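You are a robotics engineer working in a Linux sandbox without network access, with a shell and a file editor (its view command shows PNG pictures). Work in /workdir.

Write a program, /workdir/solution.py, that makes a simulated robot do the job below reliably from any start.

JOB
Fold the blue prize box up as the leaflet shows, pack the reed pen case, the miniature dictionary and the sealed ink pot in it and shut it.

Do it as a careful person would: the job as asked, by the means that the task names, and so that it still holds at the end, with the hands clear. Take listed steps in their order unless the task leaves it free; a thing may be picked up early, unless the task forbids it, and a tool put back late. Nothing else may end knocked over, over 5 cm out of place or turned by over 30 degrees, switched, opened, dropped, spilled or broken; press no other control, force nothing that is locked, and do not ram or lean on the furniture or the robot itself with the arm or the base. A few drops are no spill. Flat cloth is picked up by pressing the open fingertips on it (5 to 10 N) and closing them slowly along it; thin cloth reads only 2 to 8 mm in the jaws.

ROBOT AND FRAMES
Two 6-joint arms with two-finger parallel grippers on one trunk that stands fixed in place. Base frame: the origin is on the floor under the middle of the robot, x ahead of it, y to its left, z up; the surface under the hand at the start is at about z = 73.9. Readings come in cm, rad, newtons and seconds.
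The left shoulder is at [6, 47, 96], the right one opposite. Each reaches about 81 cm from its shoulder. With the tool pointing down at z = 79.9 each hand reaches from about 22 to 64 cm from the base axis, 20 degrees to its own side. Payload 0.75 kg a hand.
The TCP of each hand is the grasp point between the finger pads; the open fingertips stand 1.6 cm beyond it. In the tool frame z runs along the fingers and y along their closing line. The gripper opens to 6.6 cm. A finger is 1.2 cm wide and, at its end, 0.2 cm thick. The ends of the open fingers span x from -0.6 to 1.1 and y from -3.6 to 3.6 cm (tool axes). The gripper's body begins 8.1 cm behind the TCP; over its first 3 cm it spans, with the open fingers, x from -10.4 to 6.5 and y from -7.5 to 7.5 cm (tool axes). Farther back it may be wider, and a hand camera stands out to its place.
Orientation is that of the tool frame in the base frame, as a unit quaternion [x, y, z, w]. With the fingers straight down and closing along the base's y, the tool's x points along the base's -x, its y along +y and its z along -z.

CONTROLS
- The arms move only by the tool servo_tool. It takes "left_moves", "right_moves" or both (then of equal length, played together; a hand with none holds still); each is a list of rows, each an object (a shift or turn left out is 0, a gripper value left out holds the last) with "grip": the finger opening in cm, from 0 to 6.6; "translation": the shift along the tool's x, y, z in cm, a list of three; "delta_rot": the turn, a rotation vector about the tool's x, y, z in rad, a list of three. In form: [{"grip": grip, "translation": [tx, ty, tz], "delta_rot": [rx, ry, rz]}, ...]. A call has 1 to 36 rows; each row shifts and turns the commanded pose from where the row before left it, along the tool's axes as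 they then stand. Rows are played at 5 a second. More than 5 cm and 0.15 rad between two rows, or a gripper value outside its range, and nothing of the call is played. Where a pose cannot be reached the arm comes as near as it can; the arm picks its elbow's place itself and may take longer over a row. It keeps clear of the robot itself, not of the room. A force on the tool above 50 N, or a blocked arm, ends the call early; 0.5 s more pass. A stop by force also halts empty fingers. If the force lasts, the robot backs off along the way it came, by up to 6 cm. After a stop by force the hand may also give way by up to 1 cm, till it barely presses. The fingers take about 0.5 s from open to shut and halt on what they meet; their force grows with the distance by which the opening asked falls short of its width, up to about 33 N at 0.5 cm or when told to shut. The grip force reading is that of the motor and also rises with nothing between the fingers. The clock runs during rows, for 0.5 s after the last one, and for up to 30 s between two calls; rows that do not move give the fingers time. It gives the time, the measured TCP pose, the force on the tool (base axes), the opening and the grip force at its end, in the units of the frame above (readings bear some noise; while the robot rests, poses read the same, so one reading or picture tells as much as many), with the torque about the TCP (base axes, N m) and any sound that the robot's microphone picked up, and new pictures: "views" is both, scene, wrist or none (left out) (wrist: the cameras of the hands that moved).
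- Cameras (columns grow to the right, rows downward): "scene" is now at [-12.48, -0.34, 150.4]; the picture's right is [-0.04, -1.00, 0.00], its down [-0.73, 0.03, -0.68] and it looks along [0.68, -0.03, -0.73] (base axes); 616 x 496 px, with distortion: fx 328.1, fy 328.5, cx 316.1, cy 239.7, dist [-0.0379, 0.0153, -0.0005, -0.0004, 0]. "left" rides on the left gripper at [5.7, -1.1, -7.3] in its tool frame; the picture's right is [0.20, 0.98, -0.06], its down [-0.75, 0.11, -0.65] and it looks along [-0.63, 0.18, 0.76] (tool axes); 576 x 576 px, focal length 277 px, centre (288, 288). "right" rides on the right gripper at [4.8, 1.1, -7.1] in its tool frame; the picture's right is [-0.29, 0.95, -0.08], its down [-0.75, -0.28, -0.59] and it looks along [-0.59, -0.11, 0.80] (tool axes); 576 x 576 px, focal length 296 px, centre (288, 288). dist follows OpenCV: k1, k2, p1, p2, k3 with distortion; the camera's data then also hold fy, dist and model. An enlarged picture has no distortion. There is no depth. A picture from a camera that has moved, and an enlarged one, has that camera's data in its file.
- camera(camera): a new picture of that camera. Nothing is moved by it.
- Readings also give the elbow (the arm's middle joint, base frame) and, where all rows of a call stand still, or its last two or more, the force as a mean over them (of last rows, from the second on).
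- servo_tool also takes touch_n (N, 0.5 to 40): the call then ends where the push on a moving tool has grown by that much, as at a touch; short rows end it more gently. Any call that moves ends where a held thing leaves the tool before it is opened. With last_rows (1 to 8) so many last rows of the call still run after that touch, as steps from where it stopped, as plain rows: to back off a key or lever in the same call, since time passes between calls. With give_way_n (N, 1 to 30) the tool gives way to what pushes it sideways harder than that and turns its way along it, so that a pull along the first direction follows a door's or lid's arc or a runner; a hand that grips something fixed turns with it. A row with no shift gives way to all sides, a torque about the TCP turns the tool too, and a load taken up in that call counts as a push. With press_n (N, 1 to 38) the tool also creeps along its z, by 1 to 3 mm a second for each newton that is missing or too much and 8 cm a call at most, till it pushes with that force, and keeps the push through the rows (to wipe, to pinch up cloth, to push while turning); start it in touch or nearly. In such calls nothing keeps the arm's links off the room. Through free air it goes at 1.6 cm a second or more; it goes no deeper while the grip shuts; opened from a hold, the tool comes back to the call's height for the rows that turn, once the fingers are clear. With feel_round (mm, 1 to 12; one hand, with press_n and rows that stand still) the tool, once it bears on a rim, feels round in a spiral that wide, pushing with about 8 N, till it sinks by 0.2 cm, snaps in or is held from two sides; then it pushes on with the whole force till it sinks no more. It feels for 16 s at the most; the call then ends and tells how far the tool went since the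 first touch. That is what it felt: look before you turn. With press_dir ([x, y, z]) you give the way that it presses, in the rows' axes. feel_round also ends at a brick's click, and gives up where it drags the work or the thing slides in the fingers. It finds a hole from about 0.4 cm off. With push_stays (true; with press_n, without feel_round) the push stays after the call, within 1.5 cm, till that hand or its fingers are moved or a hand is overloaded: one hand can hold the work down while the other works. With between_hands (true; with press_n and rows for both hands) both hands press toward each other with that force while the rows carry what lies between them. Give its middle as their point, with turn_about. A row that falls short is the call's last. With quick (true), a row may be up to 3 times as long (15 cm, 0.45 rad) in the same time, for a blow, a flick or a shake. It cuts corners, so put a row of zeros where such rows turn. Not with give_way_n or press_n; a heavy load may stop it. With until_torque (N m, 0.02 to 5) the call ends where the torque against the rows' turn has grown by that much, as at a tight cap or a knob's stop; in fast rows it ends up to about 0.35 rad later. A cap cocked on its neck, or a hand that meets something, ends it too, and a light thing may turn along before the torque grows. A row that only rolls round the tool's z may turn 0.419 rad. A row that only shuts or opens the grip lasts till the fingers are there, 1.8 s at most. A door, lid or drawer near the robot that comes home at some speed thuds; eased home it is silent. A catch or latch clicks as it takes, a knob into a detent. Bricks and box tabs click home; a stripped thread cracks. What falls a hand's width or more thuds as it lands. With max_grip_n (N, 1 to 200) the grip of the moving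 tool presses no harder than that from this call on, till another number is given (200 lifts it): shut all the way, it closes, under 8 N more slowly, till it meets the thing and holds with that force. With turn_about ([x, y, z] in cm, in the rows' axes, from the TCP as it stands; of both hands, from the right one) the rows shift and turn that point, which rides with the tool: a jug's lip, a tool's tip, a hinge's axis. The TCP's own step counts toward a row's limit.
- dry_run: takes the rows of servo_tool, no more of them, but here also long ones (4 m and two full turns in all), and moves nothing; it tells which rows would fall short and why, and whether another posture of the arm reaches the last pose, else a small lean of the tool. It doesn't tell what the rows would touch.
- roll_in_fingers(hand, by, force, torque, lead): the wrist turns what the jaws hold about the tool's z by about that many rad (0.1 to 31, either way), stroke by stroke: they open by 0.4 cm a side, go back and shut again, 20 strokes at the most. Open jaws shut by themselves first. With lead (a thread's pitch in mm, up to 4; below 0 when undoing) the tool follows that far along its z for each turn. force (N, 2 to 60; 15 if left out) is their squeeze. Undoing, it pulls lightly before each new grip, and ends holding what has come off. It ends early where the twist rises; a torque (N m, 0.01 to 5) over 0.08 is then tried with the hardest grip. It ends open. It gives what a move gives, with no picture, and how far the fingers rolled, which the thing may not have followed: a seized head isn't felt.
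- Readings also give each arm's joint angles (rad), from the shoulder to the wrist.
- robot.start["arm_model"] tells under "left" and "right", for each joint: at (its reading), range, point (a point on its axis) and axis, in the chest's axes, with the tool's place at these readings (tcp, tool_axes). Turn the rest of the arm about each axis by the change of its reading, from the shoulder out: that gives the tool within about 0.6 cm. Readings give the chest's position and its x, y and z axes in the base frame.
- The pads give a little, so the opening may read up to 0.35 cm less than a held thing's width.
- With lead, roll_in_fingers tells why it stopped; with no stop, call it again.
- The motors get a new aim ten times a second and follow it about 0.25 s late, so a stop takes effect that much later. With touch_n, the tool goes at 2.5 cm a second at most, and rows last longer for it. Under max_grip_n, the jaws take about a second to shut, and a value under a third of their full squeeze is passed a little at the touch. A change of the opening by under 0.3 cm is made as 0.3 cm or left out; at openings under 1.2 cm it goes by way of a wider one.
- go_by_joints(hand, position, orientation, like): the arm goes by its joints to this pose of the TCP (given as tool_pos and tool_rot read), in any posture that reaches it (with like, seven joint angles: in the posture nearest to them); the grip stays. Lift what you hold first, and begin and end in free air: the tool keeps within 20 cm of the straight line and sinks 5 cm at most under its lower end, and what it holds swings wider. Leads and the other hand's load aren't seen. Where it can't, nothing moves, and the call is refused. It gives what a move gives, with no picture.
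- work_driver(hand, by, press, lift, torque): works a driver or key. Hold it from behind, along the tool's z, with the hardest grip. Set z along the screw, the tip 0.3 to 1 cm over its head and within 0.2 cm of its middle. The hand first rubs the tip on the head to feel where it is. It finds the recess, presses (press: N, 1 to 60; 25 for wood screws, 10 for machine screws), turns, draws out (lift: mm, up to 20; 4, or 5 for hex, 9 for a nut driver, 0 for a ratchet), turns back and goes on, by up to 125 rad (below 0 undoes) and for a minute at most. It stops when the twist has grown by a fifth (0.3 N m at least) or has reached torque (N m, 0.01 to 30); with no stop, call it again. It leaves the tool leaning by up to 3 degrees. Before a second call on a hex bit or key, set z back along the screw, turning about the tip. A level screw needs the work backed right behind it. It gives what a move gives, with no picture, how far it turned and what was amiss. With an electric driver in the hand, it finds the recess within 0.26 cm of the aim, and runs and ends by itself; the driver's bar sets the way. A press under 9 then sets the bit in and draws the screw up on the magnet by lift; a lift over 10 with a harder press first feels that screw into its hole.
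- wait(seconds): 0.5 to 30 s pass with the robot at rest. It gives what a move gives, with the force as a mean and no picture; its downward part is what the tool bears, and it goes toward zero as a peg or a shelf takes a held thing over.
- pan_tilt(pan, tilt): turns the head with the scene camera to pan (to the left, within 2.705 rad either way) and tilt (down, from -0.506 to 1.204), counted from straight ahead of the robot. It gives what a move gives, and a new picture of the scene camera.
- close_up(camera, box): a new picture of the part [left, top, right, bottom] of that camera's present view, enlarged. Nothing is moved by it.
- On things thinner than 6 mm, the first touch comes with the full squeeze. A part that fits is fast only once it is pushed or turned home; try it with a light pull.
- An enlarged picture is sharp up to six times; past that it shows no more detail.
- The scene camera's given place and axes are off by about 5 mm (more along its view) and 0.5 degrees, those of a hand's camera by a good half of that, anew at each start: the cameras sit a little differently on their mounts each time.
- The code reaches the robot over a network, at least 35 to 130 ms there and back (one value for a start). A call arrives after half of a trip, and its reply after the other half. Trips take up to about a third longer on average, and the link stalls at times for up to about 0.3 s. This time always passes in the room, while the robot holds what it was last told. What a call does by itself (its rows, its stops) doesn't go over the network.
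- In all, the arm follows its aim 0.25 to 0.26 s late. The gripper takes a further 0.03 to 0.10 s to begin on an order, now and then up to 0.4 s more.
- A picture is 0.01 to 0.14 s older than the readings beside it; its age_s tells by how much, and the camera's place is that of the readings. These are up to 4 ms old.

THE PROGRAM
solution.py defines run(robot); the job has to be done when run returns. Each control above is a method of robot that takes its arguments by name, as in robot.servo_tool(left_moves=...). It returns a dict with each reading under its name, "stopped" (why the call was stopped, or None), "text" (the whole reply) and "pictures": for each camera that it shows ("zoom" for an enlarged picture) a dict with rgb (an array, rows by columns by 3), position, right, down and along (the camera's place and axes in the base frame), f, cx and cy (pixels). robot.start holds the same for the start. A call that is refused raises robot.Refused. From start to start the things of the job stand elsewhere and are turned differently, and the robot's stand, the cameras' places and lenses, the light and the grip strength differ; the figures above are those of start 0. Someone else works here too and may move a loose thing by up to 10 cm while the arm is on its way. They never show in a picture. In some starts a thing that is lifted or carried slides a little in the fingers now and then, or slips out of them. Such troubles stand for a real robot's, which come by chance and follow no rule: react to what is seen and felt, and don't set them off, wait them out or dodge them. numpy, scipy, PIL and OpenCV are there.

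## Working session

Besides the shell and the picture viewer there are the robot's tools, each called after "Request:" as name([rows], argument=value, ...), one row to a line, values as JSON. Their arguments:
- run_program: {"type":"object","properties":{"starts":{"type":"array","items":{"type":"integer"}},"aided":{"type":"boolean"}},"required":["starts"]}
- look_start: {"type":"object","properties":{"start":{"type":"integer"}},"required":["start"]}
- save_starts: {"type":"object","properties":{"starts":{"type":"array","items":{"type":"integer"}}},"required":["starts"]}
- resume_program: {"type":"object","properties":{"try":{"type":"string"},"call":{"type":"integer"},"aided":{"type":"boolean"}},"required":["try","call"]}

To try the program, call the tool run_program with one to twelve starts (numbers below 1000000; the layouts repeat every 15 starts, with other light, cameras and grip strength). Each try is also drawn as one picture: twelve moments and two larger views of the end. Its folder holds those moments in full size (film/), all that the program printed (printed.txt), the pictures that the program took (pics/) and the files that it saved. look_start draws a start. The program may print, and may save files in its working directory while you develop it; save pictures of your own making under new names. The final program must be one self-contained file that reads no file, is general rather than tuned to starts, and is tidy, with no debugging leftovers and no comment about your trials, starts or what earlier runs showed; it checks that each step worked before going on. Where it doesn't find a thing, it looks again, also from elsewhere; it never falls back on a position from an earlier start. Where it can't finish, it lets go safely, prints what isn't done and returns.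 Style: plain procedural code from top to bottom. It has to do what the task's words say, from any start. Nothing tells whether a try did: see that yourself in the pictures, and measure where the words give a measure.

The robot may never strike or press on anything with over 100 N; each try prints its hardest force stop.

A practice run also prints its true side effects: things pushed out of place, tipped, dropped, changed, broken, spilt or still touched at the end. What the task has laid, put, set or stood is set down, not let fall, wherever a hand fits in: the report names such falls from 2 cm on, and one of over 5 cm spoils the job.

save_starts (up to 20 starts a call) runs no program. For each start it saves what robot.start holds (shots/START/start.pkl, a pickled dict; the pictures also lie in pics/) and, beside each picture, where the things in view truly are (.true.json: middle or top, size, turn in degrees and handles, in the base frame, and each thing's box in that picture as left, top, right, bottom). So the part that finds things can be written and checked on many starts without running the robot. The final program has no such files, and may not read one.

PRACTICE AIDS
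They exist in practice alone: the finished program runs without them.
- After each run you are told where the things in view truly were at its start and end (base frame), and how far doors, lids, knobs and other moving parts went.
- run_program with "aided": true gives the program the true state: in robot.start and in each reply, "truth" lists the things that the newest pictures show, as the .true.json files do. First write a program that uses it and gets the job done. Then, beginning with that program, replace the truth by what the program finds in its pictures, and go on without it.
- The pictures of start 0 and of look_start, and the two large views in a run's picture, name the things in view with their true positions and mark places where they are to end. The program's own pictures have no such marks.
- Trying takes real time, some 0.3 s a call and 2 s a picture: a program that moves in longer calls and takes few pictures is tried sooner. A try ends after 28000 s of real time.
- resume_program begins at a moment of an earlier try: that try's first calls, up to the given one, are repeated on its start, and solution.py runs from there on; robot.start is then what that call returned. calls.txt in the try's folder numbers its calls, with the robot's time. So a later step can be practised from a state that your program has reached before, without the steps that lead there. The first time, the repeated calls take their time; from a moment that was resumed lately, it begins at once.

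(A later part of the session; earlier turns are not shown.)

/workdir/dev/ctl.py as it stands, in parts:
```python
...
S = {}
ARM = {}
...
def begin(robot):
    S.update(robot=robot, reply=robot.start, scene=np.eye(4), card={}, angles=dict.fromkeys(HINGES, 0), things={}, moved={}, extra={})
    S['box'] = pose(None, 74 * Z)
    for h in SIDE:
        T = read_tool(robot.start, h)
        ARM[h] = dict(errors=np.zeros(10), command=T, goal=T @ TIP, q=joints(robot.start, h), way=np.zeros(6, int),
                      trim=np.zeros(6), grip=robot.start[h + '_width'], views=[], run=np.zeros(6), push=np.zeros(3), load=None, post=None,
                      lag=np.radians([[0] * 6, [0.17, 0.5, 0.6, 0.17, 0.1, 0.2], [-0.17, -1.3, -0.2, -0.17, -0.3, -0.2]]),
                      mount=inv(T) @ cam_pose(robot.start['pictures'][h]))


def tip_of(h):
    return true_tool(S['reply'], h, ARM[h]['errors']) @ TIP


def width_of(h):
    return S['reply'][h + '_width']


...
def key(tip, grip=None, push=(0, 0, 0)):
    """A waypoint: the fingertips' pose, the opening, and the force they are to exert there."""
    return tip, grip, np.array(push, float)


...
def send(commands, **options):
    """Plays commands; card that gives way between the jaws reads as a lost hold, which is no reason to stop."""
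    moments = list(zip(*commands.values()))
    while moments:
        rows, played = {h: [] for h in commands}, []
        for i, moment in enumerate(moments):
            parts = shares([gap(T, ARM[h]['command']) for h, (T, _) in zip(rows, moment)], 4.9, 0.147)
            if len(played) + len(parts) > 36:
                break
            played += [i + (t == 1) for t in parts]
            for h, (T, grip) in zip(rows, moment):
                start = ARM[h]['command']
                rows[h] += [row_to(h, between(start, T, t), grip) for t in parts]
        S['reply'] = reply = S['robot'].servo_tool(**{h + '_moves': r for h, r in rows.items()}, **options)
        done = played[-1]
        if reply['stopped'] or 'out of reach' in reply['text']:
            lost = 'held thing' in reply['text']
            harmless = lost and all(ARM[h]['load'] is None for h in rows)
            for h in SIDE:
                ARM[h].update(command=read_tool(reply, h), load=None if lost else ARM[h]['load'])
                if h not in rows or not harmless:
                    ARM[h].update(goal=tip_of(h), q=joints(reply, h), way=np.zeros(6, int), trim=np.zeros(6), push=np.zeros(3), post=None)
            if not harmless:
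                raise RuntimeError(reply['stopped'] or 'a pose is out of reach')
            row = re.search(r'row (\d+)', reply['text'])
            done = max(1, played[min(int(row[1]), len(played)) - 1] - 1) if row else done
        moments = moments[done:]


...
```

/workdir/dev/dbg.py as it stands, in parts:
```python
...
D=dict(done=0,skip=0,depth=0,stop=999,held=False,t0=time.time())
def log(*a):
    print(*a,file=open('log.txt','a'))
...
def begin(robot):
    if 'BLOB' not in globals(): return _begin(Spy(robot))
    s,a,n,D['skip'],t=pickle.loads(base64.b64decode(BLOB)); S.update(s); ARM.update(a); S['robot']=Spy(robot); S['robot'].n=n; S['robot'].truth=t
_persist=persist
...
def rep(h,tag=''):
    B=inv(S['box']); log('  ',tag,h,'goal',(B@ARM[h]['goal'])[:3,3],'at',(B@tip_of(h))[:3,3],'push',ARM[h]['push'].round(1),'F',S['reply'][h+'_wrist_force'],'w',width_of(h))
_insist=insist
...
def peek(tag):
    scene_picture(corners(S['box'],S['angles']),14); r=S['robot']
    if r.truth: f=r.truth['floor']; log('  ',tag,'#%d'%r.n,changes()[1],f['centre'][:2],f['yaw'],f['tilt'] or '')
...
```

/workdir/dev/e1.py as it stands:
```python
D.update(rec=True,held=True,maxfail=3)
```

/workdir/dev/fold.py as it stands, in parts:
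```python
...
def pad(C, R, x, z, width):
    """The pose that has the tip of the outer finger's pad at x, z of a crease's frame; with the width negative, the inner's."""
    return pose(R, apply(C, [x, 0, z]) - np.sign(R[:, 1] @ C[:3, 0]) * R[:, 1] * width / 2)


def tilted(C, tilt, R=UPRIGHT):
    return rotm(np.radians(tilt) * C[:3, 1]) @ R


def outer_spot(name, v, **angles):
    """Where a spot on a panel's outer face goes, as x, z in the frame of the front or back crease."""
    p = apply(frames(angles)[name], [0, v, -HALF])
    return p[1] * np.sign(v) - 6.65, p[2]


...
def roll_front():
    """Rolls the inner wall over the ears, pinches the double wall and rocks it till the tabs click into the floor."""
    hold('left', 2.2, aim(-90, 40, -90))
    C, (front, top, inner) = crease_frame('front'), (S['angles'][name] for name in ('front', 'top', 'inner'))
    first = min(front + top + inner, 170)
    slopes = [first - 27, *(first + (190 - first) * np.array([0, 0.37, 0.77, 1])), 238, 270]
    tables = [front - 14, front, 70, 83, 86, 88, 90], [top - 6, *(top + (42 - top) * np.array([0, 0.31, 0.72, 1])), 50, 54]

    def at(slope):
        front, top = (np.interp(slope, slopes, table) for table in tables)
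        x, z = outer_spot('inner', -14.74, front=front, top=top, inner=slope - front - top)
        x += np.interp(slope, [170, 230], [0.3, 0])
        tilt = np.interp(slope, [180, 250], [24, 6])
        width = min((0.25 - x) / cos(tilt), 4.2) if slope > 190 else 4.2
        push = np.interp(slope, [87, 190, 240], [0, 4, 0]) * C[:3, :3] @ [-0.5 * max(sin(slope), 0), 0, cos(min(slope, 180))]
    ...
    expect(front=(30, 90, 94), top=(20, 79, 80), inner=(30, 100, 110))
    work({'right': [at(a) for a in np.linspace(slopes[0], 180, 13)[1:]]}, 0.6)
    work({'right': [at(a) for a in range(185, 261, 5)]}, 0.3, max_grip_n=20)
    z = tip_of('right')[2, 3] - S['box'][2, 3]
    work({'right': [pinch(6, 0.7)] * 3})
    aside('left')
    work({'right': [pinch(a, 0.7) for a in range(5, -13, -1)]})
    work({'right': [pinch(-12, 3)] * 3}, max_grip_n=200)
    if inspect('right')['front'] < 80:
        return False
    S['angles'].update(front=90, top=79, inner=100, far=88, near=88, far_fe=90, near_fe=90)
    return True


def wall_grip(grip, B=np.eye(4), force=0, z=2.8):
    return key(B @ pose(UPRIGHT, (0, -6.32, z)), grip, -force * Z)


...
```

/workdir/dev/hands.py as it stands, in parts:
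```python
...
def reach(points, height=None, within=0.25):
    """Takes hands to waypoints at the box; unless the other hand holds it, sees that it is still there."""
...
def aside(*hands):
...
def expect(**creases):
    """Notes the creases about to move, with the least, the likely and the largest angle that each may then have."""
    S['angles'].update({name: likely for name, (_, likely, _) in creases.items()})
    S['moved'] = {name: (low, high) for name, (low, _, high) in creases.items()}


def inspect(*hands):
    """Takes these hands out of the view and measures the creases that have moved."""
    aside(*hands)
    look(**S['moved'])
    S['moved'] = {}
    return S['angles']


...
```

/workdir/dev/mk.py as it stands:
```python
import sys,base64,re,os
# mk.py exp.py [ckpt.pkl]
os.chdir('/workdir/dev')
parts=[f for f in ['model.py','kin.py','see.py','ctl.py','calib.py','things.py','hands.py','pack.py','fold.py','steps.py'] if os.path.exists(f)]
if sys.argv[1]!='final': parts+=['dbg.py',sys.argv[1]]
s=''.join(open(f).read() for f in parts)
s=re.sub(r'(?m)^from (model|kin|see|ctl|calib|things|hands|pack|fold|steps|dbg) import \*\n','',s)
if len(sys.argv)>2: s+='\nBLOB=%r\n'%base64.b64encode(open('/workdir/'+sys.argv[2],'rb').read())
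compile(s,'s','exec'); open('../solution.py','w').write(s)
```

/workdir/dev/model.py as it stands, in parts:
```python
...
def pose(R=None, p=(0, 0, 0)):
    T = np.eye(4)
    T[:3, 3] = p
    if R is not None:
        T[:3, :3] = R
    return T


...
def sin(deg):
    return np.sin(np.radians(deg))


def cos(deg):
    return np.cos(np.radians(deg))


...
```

View /workdir/runs/046_start0/film.png

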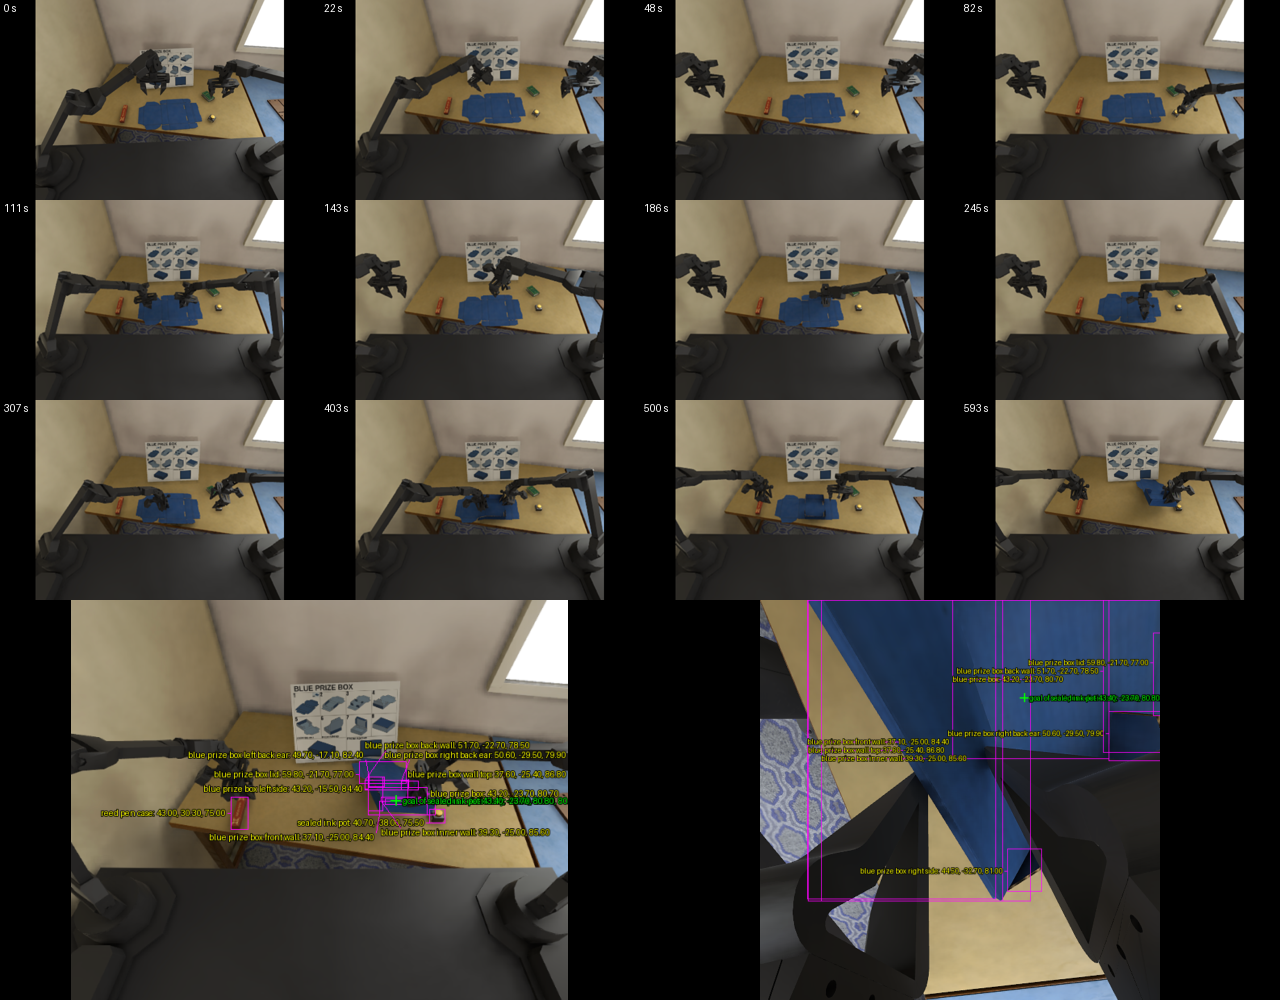

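```bash
cd /workdir && sed -n '125,138p;292,306p' runs/046_start0/calls.txt | cut -c1-200; ls runs/046_start0/ck_*; du -sh runs/046_start0; df -h . | tail -1
```

```text
125 200.6 s close_up
126 202.0 s servo_tool
127 202.8 s servo_tool
128 203.5 s servo_tool
129 204.3 s servo_tool
130 205.1 s servo_tool
131 205.2 s close_up
132 208.2 s servo_tool
133 217.5 s servo_tool
134 218.7 s servo_tool
135 220.1 s servo_tool
136 226.1 s servo_tool
137 226.2 s close_up
138 232.5 s servo_tool
292 560.1 s close_up
293 564.1 s servo_tool
294 569.6 s servo_tool
295 574.1 s servo_tool
296 575.3 s servo_tool
297 580.3 s servo_tool
298 584.5 s servo_tool
299 585.7 s servo_tool
300 590.5 s servo_tool
301 590.6 s close_up
302 590.9 s close_up
303 591.5 s close_up
304 591.8 s close_up
305 592.8 s close_up
306 593.1 s close_up
runs/046_start0/ck_01_4.pkl
runs/046_start0/ck_02_32.pkl
runs/046_start0/ck_03_39.pkl
runs/046_start0/ck_04_59.pkl
runs/046_start0/ck_05_60.pkl
runs/046_start0/ck_06_74.pkl
runs/046_start0/ck_07_81.pkl
runs/046_start0/ck_08_110.pkl
runs/046_start0/ck_09_123.pkl
runs/046_start0/ck_10_170.pkl
runs/046_start0/ck_11_188.pkl
runs/046_start0/ck_12_202.pkl
runs/046_start0/ck_13_215.pkl
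runs/046_start0/ck_14_233.pkl
runs/046_start0/ck_15_251.pkl
runs/046_start0/ck_16_260.pkl
runs/046_start0/ck_17_292.pkl
69M	runs/046_start0
/dev/vda        252G  2.6G   79G   4% /
```

```bash
cd /workdir && cat >> dev/dbg.py <<'E'
_work=work
def work(paths,step=2.5,**o):
    c=D.get('chunk',{}).get(D['done'])
    if not c: return _work(paths,step,**o)
    n=max(map(len,paths.values()))
    for i in range(0,n,c):
        _work({h:p[i:i+c] or p[-1:] for h,p in paths.items()},step,**o)
        for h in paths: rep(h)
        peek('row %d/%d'%(min(i+c,n),n))
E
cat > dev/res.sh <<'E'
#!/bin/bash
# res.sh run ck 'python settings'  -> builds solution.py for resume_program
cd /workdir; f=$(ls runs/$1/ck_$2_*.pkl); echo "$3" > dev/e2.py; python3 dev/mk.py e2.py $f; echo $f
E
cat > dev/lg.sh <<'E'
#!/bin/bash
cd /workdir; cat $(ls -d runs/* | tail -1)/log.txt | cut -c1-${1:-170}
E
chmod +x dev/*.sh; dev/res.sh 046_start0 17 "D.update(chunk={18:4},maxfail=1,stop=18)"
```

```text
runs/046_start0/ck_17_292.pkl
```

Request:
resume_program(try="046_start0", call=292, aided=true)

```text
start 0: the program ran to its end; ended at 605 s after 37 calls; force stops 0; side effects: prize front is still touched; prize inner is still touched; picture: runs/047_start0/film.png
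truly, at the start (base frame, cm): blue prize box middle [42.5, -12.3, 74.0], turned 2.0 degrees; reed pen case middle [42.8, 24.4, 75.0], turned -2.0 degrees; blue prize box inside top [42.5, -12.2, 74.2], turned 2.0 degrees; miniature dictionary middle [56.5, -37.8, 75.1], turned -62.0 degrees; sealed ink pot middle [36.2, -35.0, 75.5], turned -133.0 degrees; blue prize box inner wall middle [43.0, -26.1, 74.0], turned to 0.0 degrees (shut 90.0, open 0.0); blue prize box wall top middle [42.9, -23.6, 74.0], turned to -0.0 degrees (shut 90.0, open 0.0); blue prize box left front ear middle [32.0, -21.7, 74.0], turned to -0.0 degrees (shut 90.0, open 0.0); blue prize box front wall middle [42.8, -21.2, 74.0], turned to -0.0 degrees (shut 90.0, open 0.0); blue prize box left lid wing middle [32.1, 4.7, 74.0], turned to 0.0 degrees (shut 90.0, open 0.0); blue prize box lid middle [41.9, 4.8, 74.0], turned to -0.0 degrees (shut 90.0, open 0.0); blue prize box left back ear middle [31.4, -3.9, 74.0], turned to 0.0 degrees (shut 90.0, open 0.0); blue prize box back wall middle [42.2, -3.5, 74.0], turned to -0.0 degrees (shut 90.0, open 0.0); blue prize box left side middle [31.7, -12.7, 74.0], turned to 0.0 degrees (shut 90.0, open 0.0); blue prize box lid flap middle [41.7, 12.6, 74.0], turned to 0.0 degrees (shut 90.0, open 0.0); blue prize box right front ear middle [53.6, -21.0, 74.0], turned to -0.0 degrees (shut 90.0, open 0.0)
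truly, at the end (base frame, cm): blue prize box middle [43.1, -23.7, 80.7], turned -84.0 degrees; reed pen case middle [43.0, 30.3, 75.0], turned 0.0 degrees; blue prize box inside top [43.3, -23.7, 80.8], turned -84.0 degrees; sealed ink pot middle [40.7, -38.0, 75.5], turned -180.0 degrees; blue prize box wall top middle [37.6, -25.5, 86.9], turned to 39.1 degrees (shut 90.0, open 0.0); blue prize box inner wall middle [39.3, -25.0, 85.6], turned to 90.0 degrees (shut 90.0, open 0.0); blue prize box front wall middle [37.0, -25.1, 84.5], turned to 81.4 degrees (shut 90.0, open 0.0); blue prize box right front ear middle [38.3, -30.9, 83.3], turned to 88.7 degrees (shut 90.0, open 0.0); blue prize box left front ear middle [37.0, -19.1, 85.7], turned to 88.7 degrees (shut 90.0, open 0.0); blue prize box right side middle [44.6, -32.5, 81.1], turned to 87.5 degrees (shut 90.0, open 0.0); blue prize box left side middle [42.8, -15.5, 84.5], turned to 87.5 degrees (shut 90.0, open 0.0); blue prize box right back ear middle [50.6, -29.2, 79.9], turned to 84.9 degrees (shut 90.0, open 0.0); blue prize box left back ear middle [49.4, -16.9, 82.4], turned to 84.2 degrees (shut 90.0, open 0.0); blue prize box back wall middle [51.6, -22.3, 78.6], turned to 2.4 degrees (shut 90.0, open 0.0); blue prize box lid middle [59.6, -21.2, 77.0], turned to 2.1 degrees (shut 90.0, open 0.0); blue prize box right lid wing middle [60.9, -30.7, 75.0], turned to 0.7 degrees (shut 90.0, open 0.0)
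truly, parts that move: blue prize box inner wall turns from 90 (shut) to 0 (open) degrees: 0 at the start, 0 to 124.1 on the way, 90 at the end; blue prize box wall top turns from 90 (shut) to 0 (open) degrees: -0 at the start, -0 to 61.2 on the way, 39.1 at the end; blue prize box left front ear turns from 90 (shut) to 0 (open) degrees: -0 at the start, -27.9 to 148.8 on the way, 88.7 at the end; blue prize box front wall turns from 90 (shut) to 0 (open) degrees: -0 at the start, -0.1 to 92 on the way, 81.4 at the end; blue prize box left lid wing turns from 90 (shut) to 0 (open) degrees: 0 at the start, 0 to 0 on the way, 0 at the end; blue prize box lid turns from 90 (shut) to 0 (open) degrees: -0 at the start, -0.2 to 2.1 on the way, 2.1 at the end; blue prize box left back ear turns from 90 (shut) to 0 (open) degrees: 0 at the start, -27.9 to 146.1 on the way, 84.2 at the end; blue prize box back wall turns from 90 (shut) to 0 (open) degrees: -0 at the start, -0.5 to 2.4 on the way, 2.4 at the end
```

```bash
cd /workdir && dev/lg.sh
```

```text
== 18 roll_front  #292 t560 real 390
    right goal [  0.   -11.13   6.56] at [  0.01 -11.24   6.53] push [ 0.   0.2 -0. ] F [-6.7, -4.1, 2.4] w 4.18
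   row 4/12 #295 far=82 far_be=85 far_fe=89 front=61 inner=20 near=82 near_be=84 near_fe=88 top=10 [42.0, -5.4] -1.0 
    right goal [ 0.   -7.69  6.15] at [-0.03 -7.86  6.1 ] push [ 0.   0.7 -1.5] F [-4.3, -4.5, 5.1] w 4.21
   row 8/12 #297 front=84 inner=27 top=14 [42.0, -5.4] -1.0 
    right goal [ 0.   -5.75  4.16] at [-0.03 -5.86  4.23] push [ 0.   0.  -3.6] F [-4.2, -4.6, 7.8] w 4.25
   row 12/12 #299 far_fe=95 front=91 inner=44 near_fe=95 top=41 [42.0, -5.4] -1.0 
    right goal [-0.   -5.29  3.35] at [ 0.01 -5.46  3.51] push [ 0.   0.  -3.2] F [-10.5, -10.2, 11.6] w 3.28
   row 4/16 #301 inner=62 near_fe=96 top=48 [42.0, -5.4] -1.0 
    right goal [ 0.   -5.43  2.56] at [ 0.16 -5.39  2.88] push [ 0.   0.  -1.6] F [-7.8, -6.9, 10.3] w 2.99
   row 8/16 #303 far=84 inner=77 near=84 near_fe=94 [42.0, -5.4] -1.0 
    right goal [ 0.   -5.76  1.98] at [ 0.15 -5.64  2.63] push [0. 0. 0.] F [-10.9, -9.1, 13.1] w 2.34
   row 12/16 #305 far_fe=93 inner=92 [42.0, -5.4] -1.0 
    right goal [ 0.   -6.19  1.63] at [ 0.21 -6.03  2.47] push [0. 0. 0.] F [2.5, 3.3, 5.8] w 1.55
   row 16/16 #307 far=87 far_fe=90 front=90 inner=115 near=87 near_fe=90 top=44 [42.1, -5.3] -1.0 
    right goal [-0.   -6.32  2.42] at [ 0.2  -6.19  2.46] push [ 0.  0. -2.] F [8.3, 9.0, -2.5] w 1.15
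   row 3/3 #309 inner=124 [42.1, -5.3] -1.0 
    right goal [ 0.   -6.32  2.39] at [ 0.14 -6.3   2.42] push [ 0.  0. -2.] F [-5.6, -6.1, 6.8] w 0.9
   row 4/18 #312 inner=122 top=55 [42.0, -5.3] -1.0 2
    right goal [ 0.   -6.32  2.35] at [ 0.14 -6.24  2.38] push [ 0.  0. -2.] F [-7.3, -6.2, 7.6] w 0.86
   row 8/18 #314 top=58 [42.0, -5.2] -1.0 
    right goal [ 0.   -6.33  2.32] at [ 0.15 -6.26  2.35] push [ 0.  0. -2.] F [-7.1, -6.6, 8.2] w 0.9
   row 12/18 #316 inner=119 top=60 [42.0, -5.2] -1.0 
    right goal [ 0.   -6.39  2.3 ] at [ 0.15 -6.33  2.34] push [ 0.  0. -2.] F [-6.2, -8.0, 9.2] w 1.01
   row 16/18 #318  [42.0, -5.2] -1.0 
    right goal [ 0.   -6.42  2.29] at [ 0.17 -6.33  2.32] push [ 0.  0. -2.] F [-8.0, -8.2, 8.3] w 1.04
   row 18/18 #320  [42.1, -5.2] -1.0 
    right goal [ 0.   -6.42  2.29] at [-0.07 -6.42  1.72] push [ 0.  0. -2.] F [-0.3, -1.9, 3.6] w 3.24
   row 3/3 #322 front=88 inner=103 top=47 [42.0, -6.1] -2.0 
   ERROR roll_front  the box is not to be made out
   failed #329 back=2 front=81 inner=90 lid=2 top=39 [43.1, -23.7] -84.0 19
```

```bash
cd /workdir && python3 - <<'E'
s=open('dev/fold.py').read()
i=s.index("    tables = [front - 14"); j=s.index("    if inspect('right')['front'] < 80")
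s=s[:i]+'''    tables = [front - 14, front, 70, 83, 86, 88, 90], [top - 6, *(top + (42 - top) * np.array([0, 0.31, 0.72, 1])), 54, 70]

    def at(slope):
        front, top = (np.interp(slope, slopes, table) for table in tables)
        x, z = outer_spot('inner', -14.74, front=front, top=top, inner=slope - front - top)
        x += np.interp(slope, [170, 230], [0.3, 0])
        tilt, width = (np.degrees(np.arctan2(z - 1.5, 0.2 - x)), np.hypot(z - 1.5, 0.2 - x)) if slope > 190 else (40, 4.6)
        push = np.interp(slope, [87, 190], [0, 4]) * C[:3, :3] @ [-0.5 * max(sin(slope), 0), 0, cos(min(slope, 180))]
        return key(pad(C, tilted(C, tilt), x, z, -width), width, push)

    def pinch(tilt, grip):
        return key(pose(tilted(C, tilt), (0, -6.33, z)), grip, -4 * Z)

    reach({'right': at(slopes[0])})
    expect(front=(30, 90, 94), top=(20, 79, 80), inner=(30, 100, 110))
    work({'right': [at(a) for a in np.linspace(slopes[0], 180, 13)[1:]]}, 0.6)
    work({'right': [at(a) for a in range(185, 256, 5)]}, 0.3, max_grip_n=20)
    z = tip_of('right')[2, 3] - S['box'][2, 3]
    work({'right': [pinch(6, 0)] * 5}, max_grip_n=200)
    aside('left')
    for stroke in range(4):
        loosen = [pinch(-9, 1.4)] * 3 + [pinch(6, 1.4)] * 2 + [pinch(6, 0)] * 4 if stroke else []
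        work({'right': loosen + [pinch(a, 0) for a in range(5, -10, -1)]})
        if 'click' in S['reply']['text']:
            break
    work({'right': [pinch(0, 6.6)] * 4})
'''+s[j:]
open('dev/fold.py','w').write(s)
s=open('dev/dbg.py').read()
s=s.replace("'w',width_of(h))","'w',width_of(h),S['reply'][h+'_grasp_force'])")
open('dev/dbg.py','w').write(s)
E
dev/res.sh 046_start0 17 "D.update(chunk={18:5},maxfail=1,stop=18)"
```

```text
runs/046_start0/ck_17_292.pkl
```

Request:
resume_program(try="046_start0", call=292, aided=true)

```text
start 0: the program ran to its end; ended at 622 s after 58 calls; force stops 0; side effects: none; picture: runs/048_start0/film.png
truly, at the start (base frame, cm): blue prize box middle [42.5, -12.3, 74.0], turned 2.0 degrees; reed pen case middle [42.8, 24.4, 75.0], turned -2.0 degrees; blue prize box inside top [42.5, -12.2, 74.2], turned 2.0 degrees; miniature dictionary middle [56.5, -37.8, 75.1], turned -62.0 degrees; sealed ink pot middle [36.2, -35.0, 75.5], turned -133.0 degrees; blue prize box inner wall middle [43.0, -26.1, 74.0], turned to 0.0 degrees (shut 90.0, open 0.0); blue prize box wall top middle [42.9, -23.6, 74.0], turned to -0.0 degrees (shut 90.0, open 0.0); blue prize box left front ear middle [32.0, -21.7, 74.0], turned to -0.0 degrees (shut 90.0, open 0.0); blue prize box front wall middle [42.8, -21.2, 74.0], turned to -0.0 degrees (shut 90.0, open 0.0); blue prize box left lid wing middle [32.1, 4.7, 74.0], turned to 0.0 degrees (shut 90.0, open 0.0); blue prize box lid middle [41.9, 4.8, 74.0], turned to -0.0 degrees (shut 90.0, open 0.0); blue prize box left back ear middle [31.4, -3.9, 74.0], turned to 0.0 degrees (shut 90.0, open 0.0); blue prize box back wall middle [42.2, -3.5, 74.0], turned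 to -0.0 degrees (shut 90.0, open 0.0); blue prize box left side middle [31.7, -12.7, 74.0], turned to 0.0 degrees (shut 90.0, open 0.0); blue prize box lid flap middle [41.7, 12.6, 74.0], turned to 0.0 degrees (shut 90.0, open 0.0); blue prize box right front ear middle [53.6, -21.0, 74.0], turned to -0.0 degrees (shut 90.0, open 0.0)
truly, at the end (base frame, cm): blue prize box middle [42.9, -5.1, 74.0], turned -1.0 degrees; reed pen case middle [43.0, 30.3, 75.0], turned 0.0 degrees; blue prize box inside top [42.9, -4.9, 74.2], turned -1.0 degrees; miniature dictionary middle [56.5, -37.8, 75.1], turned -62.0 degrees; sealed ink pot middle [40.7, -38.0, 75.5], turned -180.0 degrees; blue prize box lid flap middle [43.4, 19.9, 74.0], turned to 0.0 degrees (shut 90.0, open 0.0); blue prize box lid middle [43.3, 12.0, 74.0], turned to 0.0 degrees (shut 90.0, open 0.0); blue prize box wall top middle [42.8, -11.5, 78.3], turned to 92.5 degrees (shut 90.0, open 0.0); blue prize box left lid wing middle [33.5, 12.5, 74.0], turned to 0.0 degrees (shut 90.0, open 0.0); blue prize box front wall middle [42.8, -11.8, 76.2], turned to 89.3 degrees (shut 90.0, open 0.0); blue prize box left front ear middle [36.8, -11.3, 76.2], turned to 89.5 degrees (shut 90.0, open 0.0); blue prize box inner wall middle [42.8, -11.1, 76.2], turned to 86.5 degrees (shut 90.0, open 0.0); blue prize box right front ear middle [48.7, -11.6, 76.2], turned to 89.5 degrees (shut 90.0, open 0.0); blue prize box right lid wing middle [53.1, 12.1, 74.0], turned to 0.0 degrees (shut 90.0, open 0.0); blue prize box back wall middle [43.1, 3.7, 74.0], turned to -0.0 degrees (shut 90.0, open 0.0); blue prize box left side middle [34.3, -4.9, 76.2], turned to 89.8 degrees (shut 90.0, open 0.0)
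truly, parts that move: blue prize box inner wall turns from 90 (shut) to 0 (open) degrees: 0 at the start, 0 to 122.3 on the way, 86.5 at the end; blue prize box wall top turns from 90 (shut) to 0 (open) degrees: -0 at the start, -0 to 95.7 on the way, 92.5 at the end; blue prize box left front ear turns from 90 (shut) to 0 (open) degrees: -0 at the start, -0 to 99.4 on the way, 89.5 at the end; blue prize box front wall turns from 90 (shut) to 0 (open) degrees: -0 at the start, -0 to 91.5 on the way, 89.3 at the end; blue prize box left lid wing turns from 90 (shut) to 0 (open) degrees: 0 at the start, 0 to 0 on the way, 0 at the end; blue prize box lid turns from 90 (shut) to 0 (open) degrees: -0 at the start, -0 to -0 on the way, 0 at the end; blue prize box left back ear turns from 90 (shut) to 0 (open) degrees: 0 at the start, 0 to 84.4 on the way, 84.1 at the end; blue prize box back wall turns from 90 (shut) to 0 (open) degrees: -0 at the start, -1.2 to 1.5 on the way, -0 at the end
```

```bash
cd /workdir && dev/lg.sh
```

```text
== 18 roll_front  #292 t560 real 0
    right goal [  0.   -10.03   6.04] at [ -0.15 -10.13   5.89] push [ 0.   0.4 -0.2] F [-5.5, -3.7, 3.0] w 4.61 0.1
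   row 5/12 #296 far=82 far_be=85 far_fe=89 front=68 inner=20 near=82 near_be=84 near_fe=88 top=10 [42.0, -5.4] -1.0 
    right goal [ 0.   -6.29  4.66] at [-0.03 -6.33  4.69] push [ 0.   0.5 -2.6] F [-5.3, -5.1, 7.7] w 4.64 0.7
   row 10/12 #298 far_fe=92 front=91 inner=36 near_fe=92 top=22 [42.0, -5.4] -1.0 
    right goal [ 0.   -5.59  3.54] at [ 0.01 -5.66  3.45] push [ 0.   0.  -3.6] F [-5.1, -4.0, 8.2] w 4.64 2.0
   row 12/12 #300 far_fe=99 inner=42 near_fe=99 top=44 [42.0, -5.4] -1.0 
    right goal [ 0.   -5.28  2.57] at [ 0.08 -5.41  3.28] push [ 0.  0. -4.] F [-5.9, -7.9, 8.8] w 3.78 0.4
   row 5/15 #302 inner=55 [42.0, -5.4] -1.0 
    right goal [ 0.   -5.53  1.99] at [ 0.11 -5.65  2.05] push [ 0.  0. -4.] F [-3.8, -4.7, 7.8] w 2.66 1.4
   row 10/15 #304 far=86 far_fe=93 inner=94 near=86 near_fe=93 top=52 [42.0, -5.4] -1.0 
   [305 578s] stopped in row 5 (right hand): the held thing left the tool; the commanded pose is now the measured one
    right goal [ 0.   -6.02  1.59] at [ 0.07 -6.05  1.44] push [ 0.  0. -4.] F [-4.5, -4.5, 5.9] w 1.51 2.7
   row 15/15 #307 far_fe=90 inner=115 near_fe=90 [42.0, -5.4] -1.0 
    right goal [ 0.   -6.33  1.44] at [ 0.08 -6.33  1.36] push [ 0.  0. -4.] F [9.2, 8.9, -1.7] w 0.86 32.9
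   row 5/5 #309 far=88 inner=122 near=88 top=57 [42.1, -5.4] -1.0 
    right goal [ 0.   -6.33  1.44] at [ 0.29 -6.29  1.37] push [ 0.  0. -4.] F [-5.7, -6.9, 6.9] w 0.79 30.9
   row 5/15 #312 inner=116 top=64 [42.3, -5.3] -2.0 
    right goal [ 0.   -6.33  1.44] at [ 0.3  -6.3   1.31] push [ 0.  0. -4.] F [-7.0, -7.8, 7.3] w 0.83 32.2
   row 10/15 #314 inner=111 top=69 [42.4, -5.3] -2.0 
    right goal [ 0.   -6.33  1.44] at [ 0.3  -6.3   1.36] push [ 0.  0. -4.] F [-7.4, -9.8, 7.3] w 0.94 32.7
   row 15/15 #316 inner=105 top=75 [42.4, -5.2] -2.0 
    right goal [ 0.   -6.33  1.44] at [-0.11 -6.6   1.03] push [ 0.  0. -4.] F [7.3, 6.9, -3.0] w 1.44 0.1
   row 5/24 #318 inner=108 top=71 [42.2, -5.5] -2.0 
    right goal [ 0.   -6.33  1.44] at [-0.04 -6.76  1.04] push [ 0.  0. -4.] F [-7.0, -6.4, 2.4] w 0.83 33.1
   row 10/24 #320 inner=104 top=76 [42.3, -5.7] -2.0 3
    right goal [ 0.   -6.33  1.44] at [-0.03 -6.59  1.01] push [ 0.  0. -4.] F [-7.1, -7.4, 4.3] w 0.83 33.3
   row 15/24 #322 inner=102 top=78 [42.3, -5.6] -2.0 
   [323 596s] heard: click, click
    right goal [ 0.   -6.33  1.44] at [ 0.13 -6.41  1.05] push [ 0.  0. -4.] F [-6.3, -7.9, 6.1] w 0.86 33.3
   row 20/24 #324 inner=99 top=82 [42.4, -5.4] -2.0 
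    right goal [ 0.   -6.33  1.44] at [ 0.17 -6.33  1.22] push [ 0.  0. -4.] F [-6.9, -8.4, 7.0] w 0.9 32.9
   row 24/24 #326 inner=95 top=86 [42.4, -5.3] -2.0 1
    right goal [ 0.   -6.33  1.44] at [-0.06 -6.55  1.05] push [ 0.  0. -4.] F [7.6, 7.0, -3.2] w 1.4 0.1
   row 5/24 #328 top=84 [42.4, -5.5] -2.0 
    right goal [ 0.   -6.33  1.44] at [ 0.03 -6.54  1.06] push [ 0.  0. -4.] F [-7.7, -6.5, 4.4] w 0.86 32.9
   row 10/24 #330 top=87 [42.5, -5.5] -2.0 2
    right goal [ 0.   -6.33  1.44] at [ 0.11 -6.51  1.03] push [ 0.  0. -4.] F [-5.7, -6.2, 6.5] w 0.83 32.8
   row 15/24 #332 inner=91 top=89 [42.5, -5.5] -2.0 
    right goal [ 0.   -6.33  1.44] at [ 0.23 -6.41  1.08] push [ 0.  0. -4.] F [-7.3, -7.8, 4.8] w 0.86 32.9
   row 20/24 #334 far=89 inner=88 near=89 top=92 [42.6, -5.4] -1.0 
    right goal [ 0.   -6.33  1.44] at [ 0.28 -6.29  1.3 ] push [ 0.  0. -4.] F [-7.7, -8.7, 7.0] w 0.9 32.6
   row 24/24 #336 inner=86 top=94 [42.7, -5.3] -1.0 1
    right goal [ 0.   -6.33  1.44] at [-0.14 -6.6   0.9 ] push [ 0.  0. -4.] F [7.5, 6.9, -3.5] w 1.4 0.1
   row 5/24 #338 top=92 [42.6, -5.5] -1.0 
    right goal [ 0.   -6.33  1.44] at [ 0.05 -6.54  0.93] push [ 0.  0. -4.] F [-7.7, -6.8, 5.8] w 0.86 32.8
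   row 10/24 #340 top=95 [42.8, -5.6] -2.0 1
    right goal [ 0.   -6.33  1.44] at [ 0.05 -6.53  0.89] push [ 0.  0. -4.] F [-5.9, -6.7, 4.3] w 0.83 33.1
   row 15/24 #342  [42.8, -5.6] -2.0 
    right goal [ 0.   -6.33  1.44] at [ 0.16 -6.44  1.04] push [ 0.  0. -4.] F [-6.4, -7.8, 4.9] w 0.86 32.9
   row 20/24 #344  [42.8, -5.5] -1.0 1
    right goal [ 0.   -6.33  1.44] at [ 0.29 -6.4   1.16] push [ 0.  0. -4.] F [-7.8, -8.6, 7.0] w 0.9 33.3
   row 24/24 #346  [43.0, -5.4] -1.0 1
    right goal [ 0.   -6.33  1.44] at [-0.07 -6.58  0.89] push [ 0.  0. -4.] F [8.5, 8.7, -2.9] w 6.59 0.1
   row 4/4 #348 top=92 [42.9, -5.1] -1.0 
   look #350 d1.1 s0.68 (43.8 -4.5 -0.4)   EST top 85/92 inner 26/86 far 82/90 near 83/90
```

```bash
cd /workdir && python3 - <<'E'
s=open('dev/fold.py').read()
i=s.index("    for stroke in range(4):"); j=s.index("def wall_grip")
s=s[:i]+'''    rock, clicks = [pinch(a, 0) for a in range(5, -10, -1)], S['clicks']
    work({'right': rock})
    for _ in range(6):
        work({'right': [pinch(-9, 1.4)] * 3 + [pinch(6, 1.4)] * 2 + [pinch(6, 0)] * 4 + rock})
        if S['clicks'] > clicks:
            break
    work({'right': [pinch(0, 6.6)] * 4})
    if inspect('right')['front'] < 80:
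        return False
    S['angles'].update(dict.fromkeys(('front', 'top', 'inner', 'far', 'near', 'far_fe', 'near_fe'), 90))
    return True


'''+s[j:]
s=s.replace("expect(front=(30, 90, 94), top=(20, 79, 80), inner=(30, 100, 110))","expect(front=(30, 90, 94), top=(10, 36, 40), inner=(20, 72, 76))")
open('dev/fold.py','w').write(s)
s=open('dev/ctl.py').read()
s=s.replace("extra={})","extra={}, clicks=0)").replace("        done = played[-1]\n","        S['clicks'] += reply['text'].count('click')\n        done = played[-1]\n")
open('dev/ctl.py','w').write(s)
s=open('dev/dbg.py').read()
s=s.replace("S.update(s); ARM.update(a);","S.update(clicks=0); S.update(s); ARM.update(a);")
open('dev/dbg.py','w').write(s)
E
dev/res.sh 046_start0 17 "D.update(chunk={29:3},maxfail=2,rec=True,held=True)"
```

```text
runs/046_start0/ck_17_292.pkl
```

Request:
resume_program(try="046_start0", call=292, aided=true)

```text
start 0: the program ran to its end; ended at 1049 s after 261 calls; force stops 0; side effects: none; picture: runs/049_start0/film.png
truly, at the start (base frame, cm): blue prize box middle [42.5, -12.3, 74.0], turned 2.0 degrees; reed pen case middle [42.8, 24.4, 75.0], turned -2.0 degrees; blue prize box inside top [42.5, -12.2, 74.2], turned 2.0 degrees; miniature dictionary middle [56.5, -37.8, 75.1], turned -62.0 degrees; sealed ink pot middle [36.2, -35.0, 75.5], turned -133.0 degrees; blue prize box inner wall middle [43.0, -26.1, 74.0], turned to 0.0 degrees (shut 90.0, open 0.0); blue prize box wall top middle [42.9, -23.6, 74.0], turned to -0.0 degrees (shut 90.0, open 0.0); blue prize box left front ear middle [32.0, -21.7, 74.0], turned to -0.0 degrees (shut 90.0, open 0.0); blue prize box front wall middle [42.8, -21.2, 74.0], turned to -0.0 degrees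 (shut 90.0, open 0.0); blue prize box left lid wing middle [32.1, 4.7, 74.0], turned to 0.0 degrees (shut 90.0, open 0.0); blue prize box lid middle [41.9, 4.8, 74.0], turned to -0.0 degrees (shut 90.0, open 0.0); blue prize box left back ear middle [31.4, -3.9, 74.0], turned to 0.0 degrees (shut 90.0, open 0.0); blue prize box back wall middle [42.2, -3.5, 74.0], turned to -0.0 degrees (shut 90.0, open 0.0); blue prize box left side middle [31.7, -12.7, 74.0], turned to 0.0 degrees (shut 90.0, open 0.0); blue prize box lid flap middle [41.7, 12.6, 74.0], turned to 0.0 degrees (shut 90.0, open 0.0); blue prize box right front ear middle [53.6, -21.0, 74.0], turned to -0.0 degrees (shut 90.0, open 0.0)
truly, at the end (base frame, cm): blue prize box middle [39.9, -9.6, 74.0], turned 0.0 degrees; reed pen case middle [40.2, -4.8, 75.3], turned 0.0 degrees; blue prize box inside top [39.9, -9.4, 74.2], turned 0.0 degrees; miniature dictionary middle [37.0, -10.6, 75.4], turned -90.0 degrees; sealed ink pot middle [44.8, -10.9, 75.8], turned -179.0 degrees; blue prize box left front ear middle [34.0, -16.0, 76.2], turned to 89.5 degrees (shut 90.0, open 0.0); blue prize box wall top middle [39.9, -15.9, 78.4], turned to 82.2 degrees (shut 90.0, open 0.0); blue prize box front wall middle [40.0, -16.3, 76.2], turned to 89.4 degrees (shut 90.0, open 0.0); blue prize box inner wall middle [39.9, -15.6, 76.3], turned to 96.7 degrees (shut 90.0, open 0.0); blue prize box left side middle [31.2, -9.6, 76.2], turned to 89.1 degrees (shut 90.0, open 0.0); blue prize box lid flap middle [39.9, -0.3, 91.3], turned to -5.8 degrees (shut 90.0, open 0.0); blue prize box left lid wing middle [31.8, -2.0, 83.7], turned to 93.7 degrees (shut 90.0, open 0.0)
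truly, parts that move: blue prize box inner wall turns from 90 (shut) to 0 (open) degrees: 0 at the start, 0 to 123.3 on the way, 96.7 at the end; blue prize box wall top turns from 90 (shut) to 0 (open) degrees: -0 at the start, -0 to 87 on the way, 82.2 at the end; blue prize box left front ear turns from 90 (shut) to 0 (open) degrees: -0 at the start, -0 to 97 on the way, 89.5 at the end; blue prize box front wall turns from 90 (shut) to 0 (open) degrees: -0 at the start, -0 to 91.3 on the way, 89.4 at the end; blue prize box left lid wing turns from 90 (shut) to 0 (open) degrees: 0 at the start, 0 to 160.2 on the way, 93.7 at the end; blue prize box lid turns from 90 (shut) to 0 (open) degrees: -0 at the start, -0 to 73.8 on the way, 40.7 at the end; blue prize box left back ear turns from 90 (shut) to 0 (open) degrees: 0 at the start, 0 to 90.1 on the way, 86 at the end; blue prize box back wall turns from 90 (shut) to 0 (open) degrees: -0 at the start, -0.6 to 90.6 on the way, 50.4 at the end
The box is folded, packed and shut.
```

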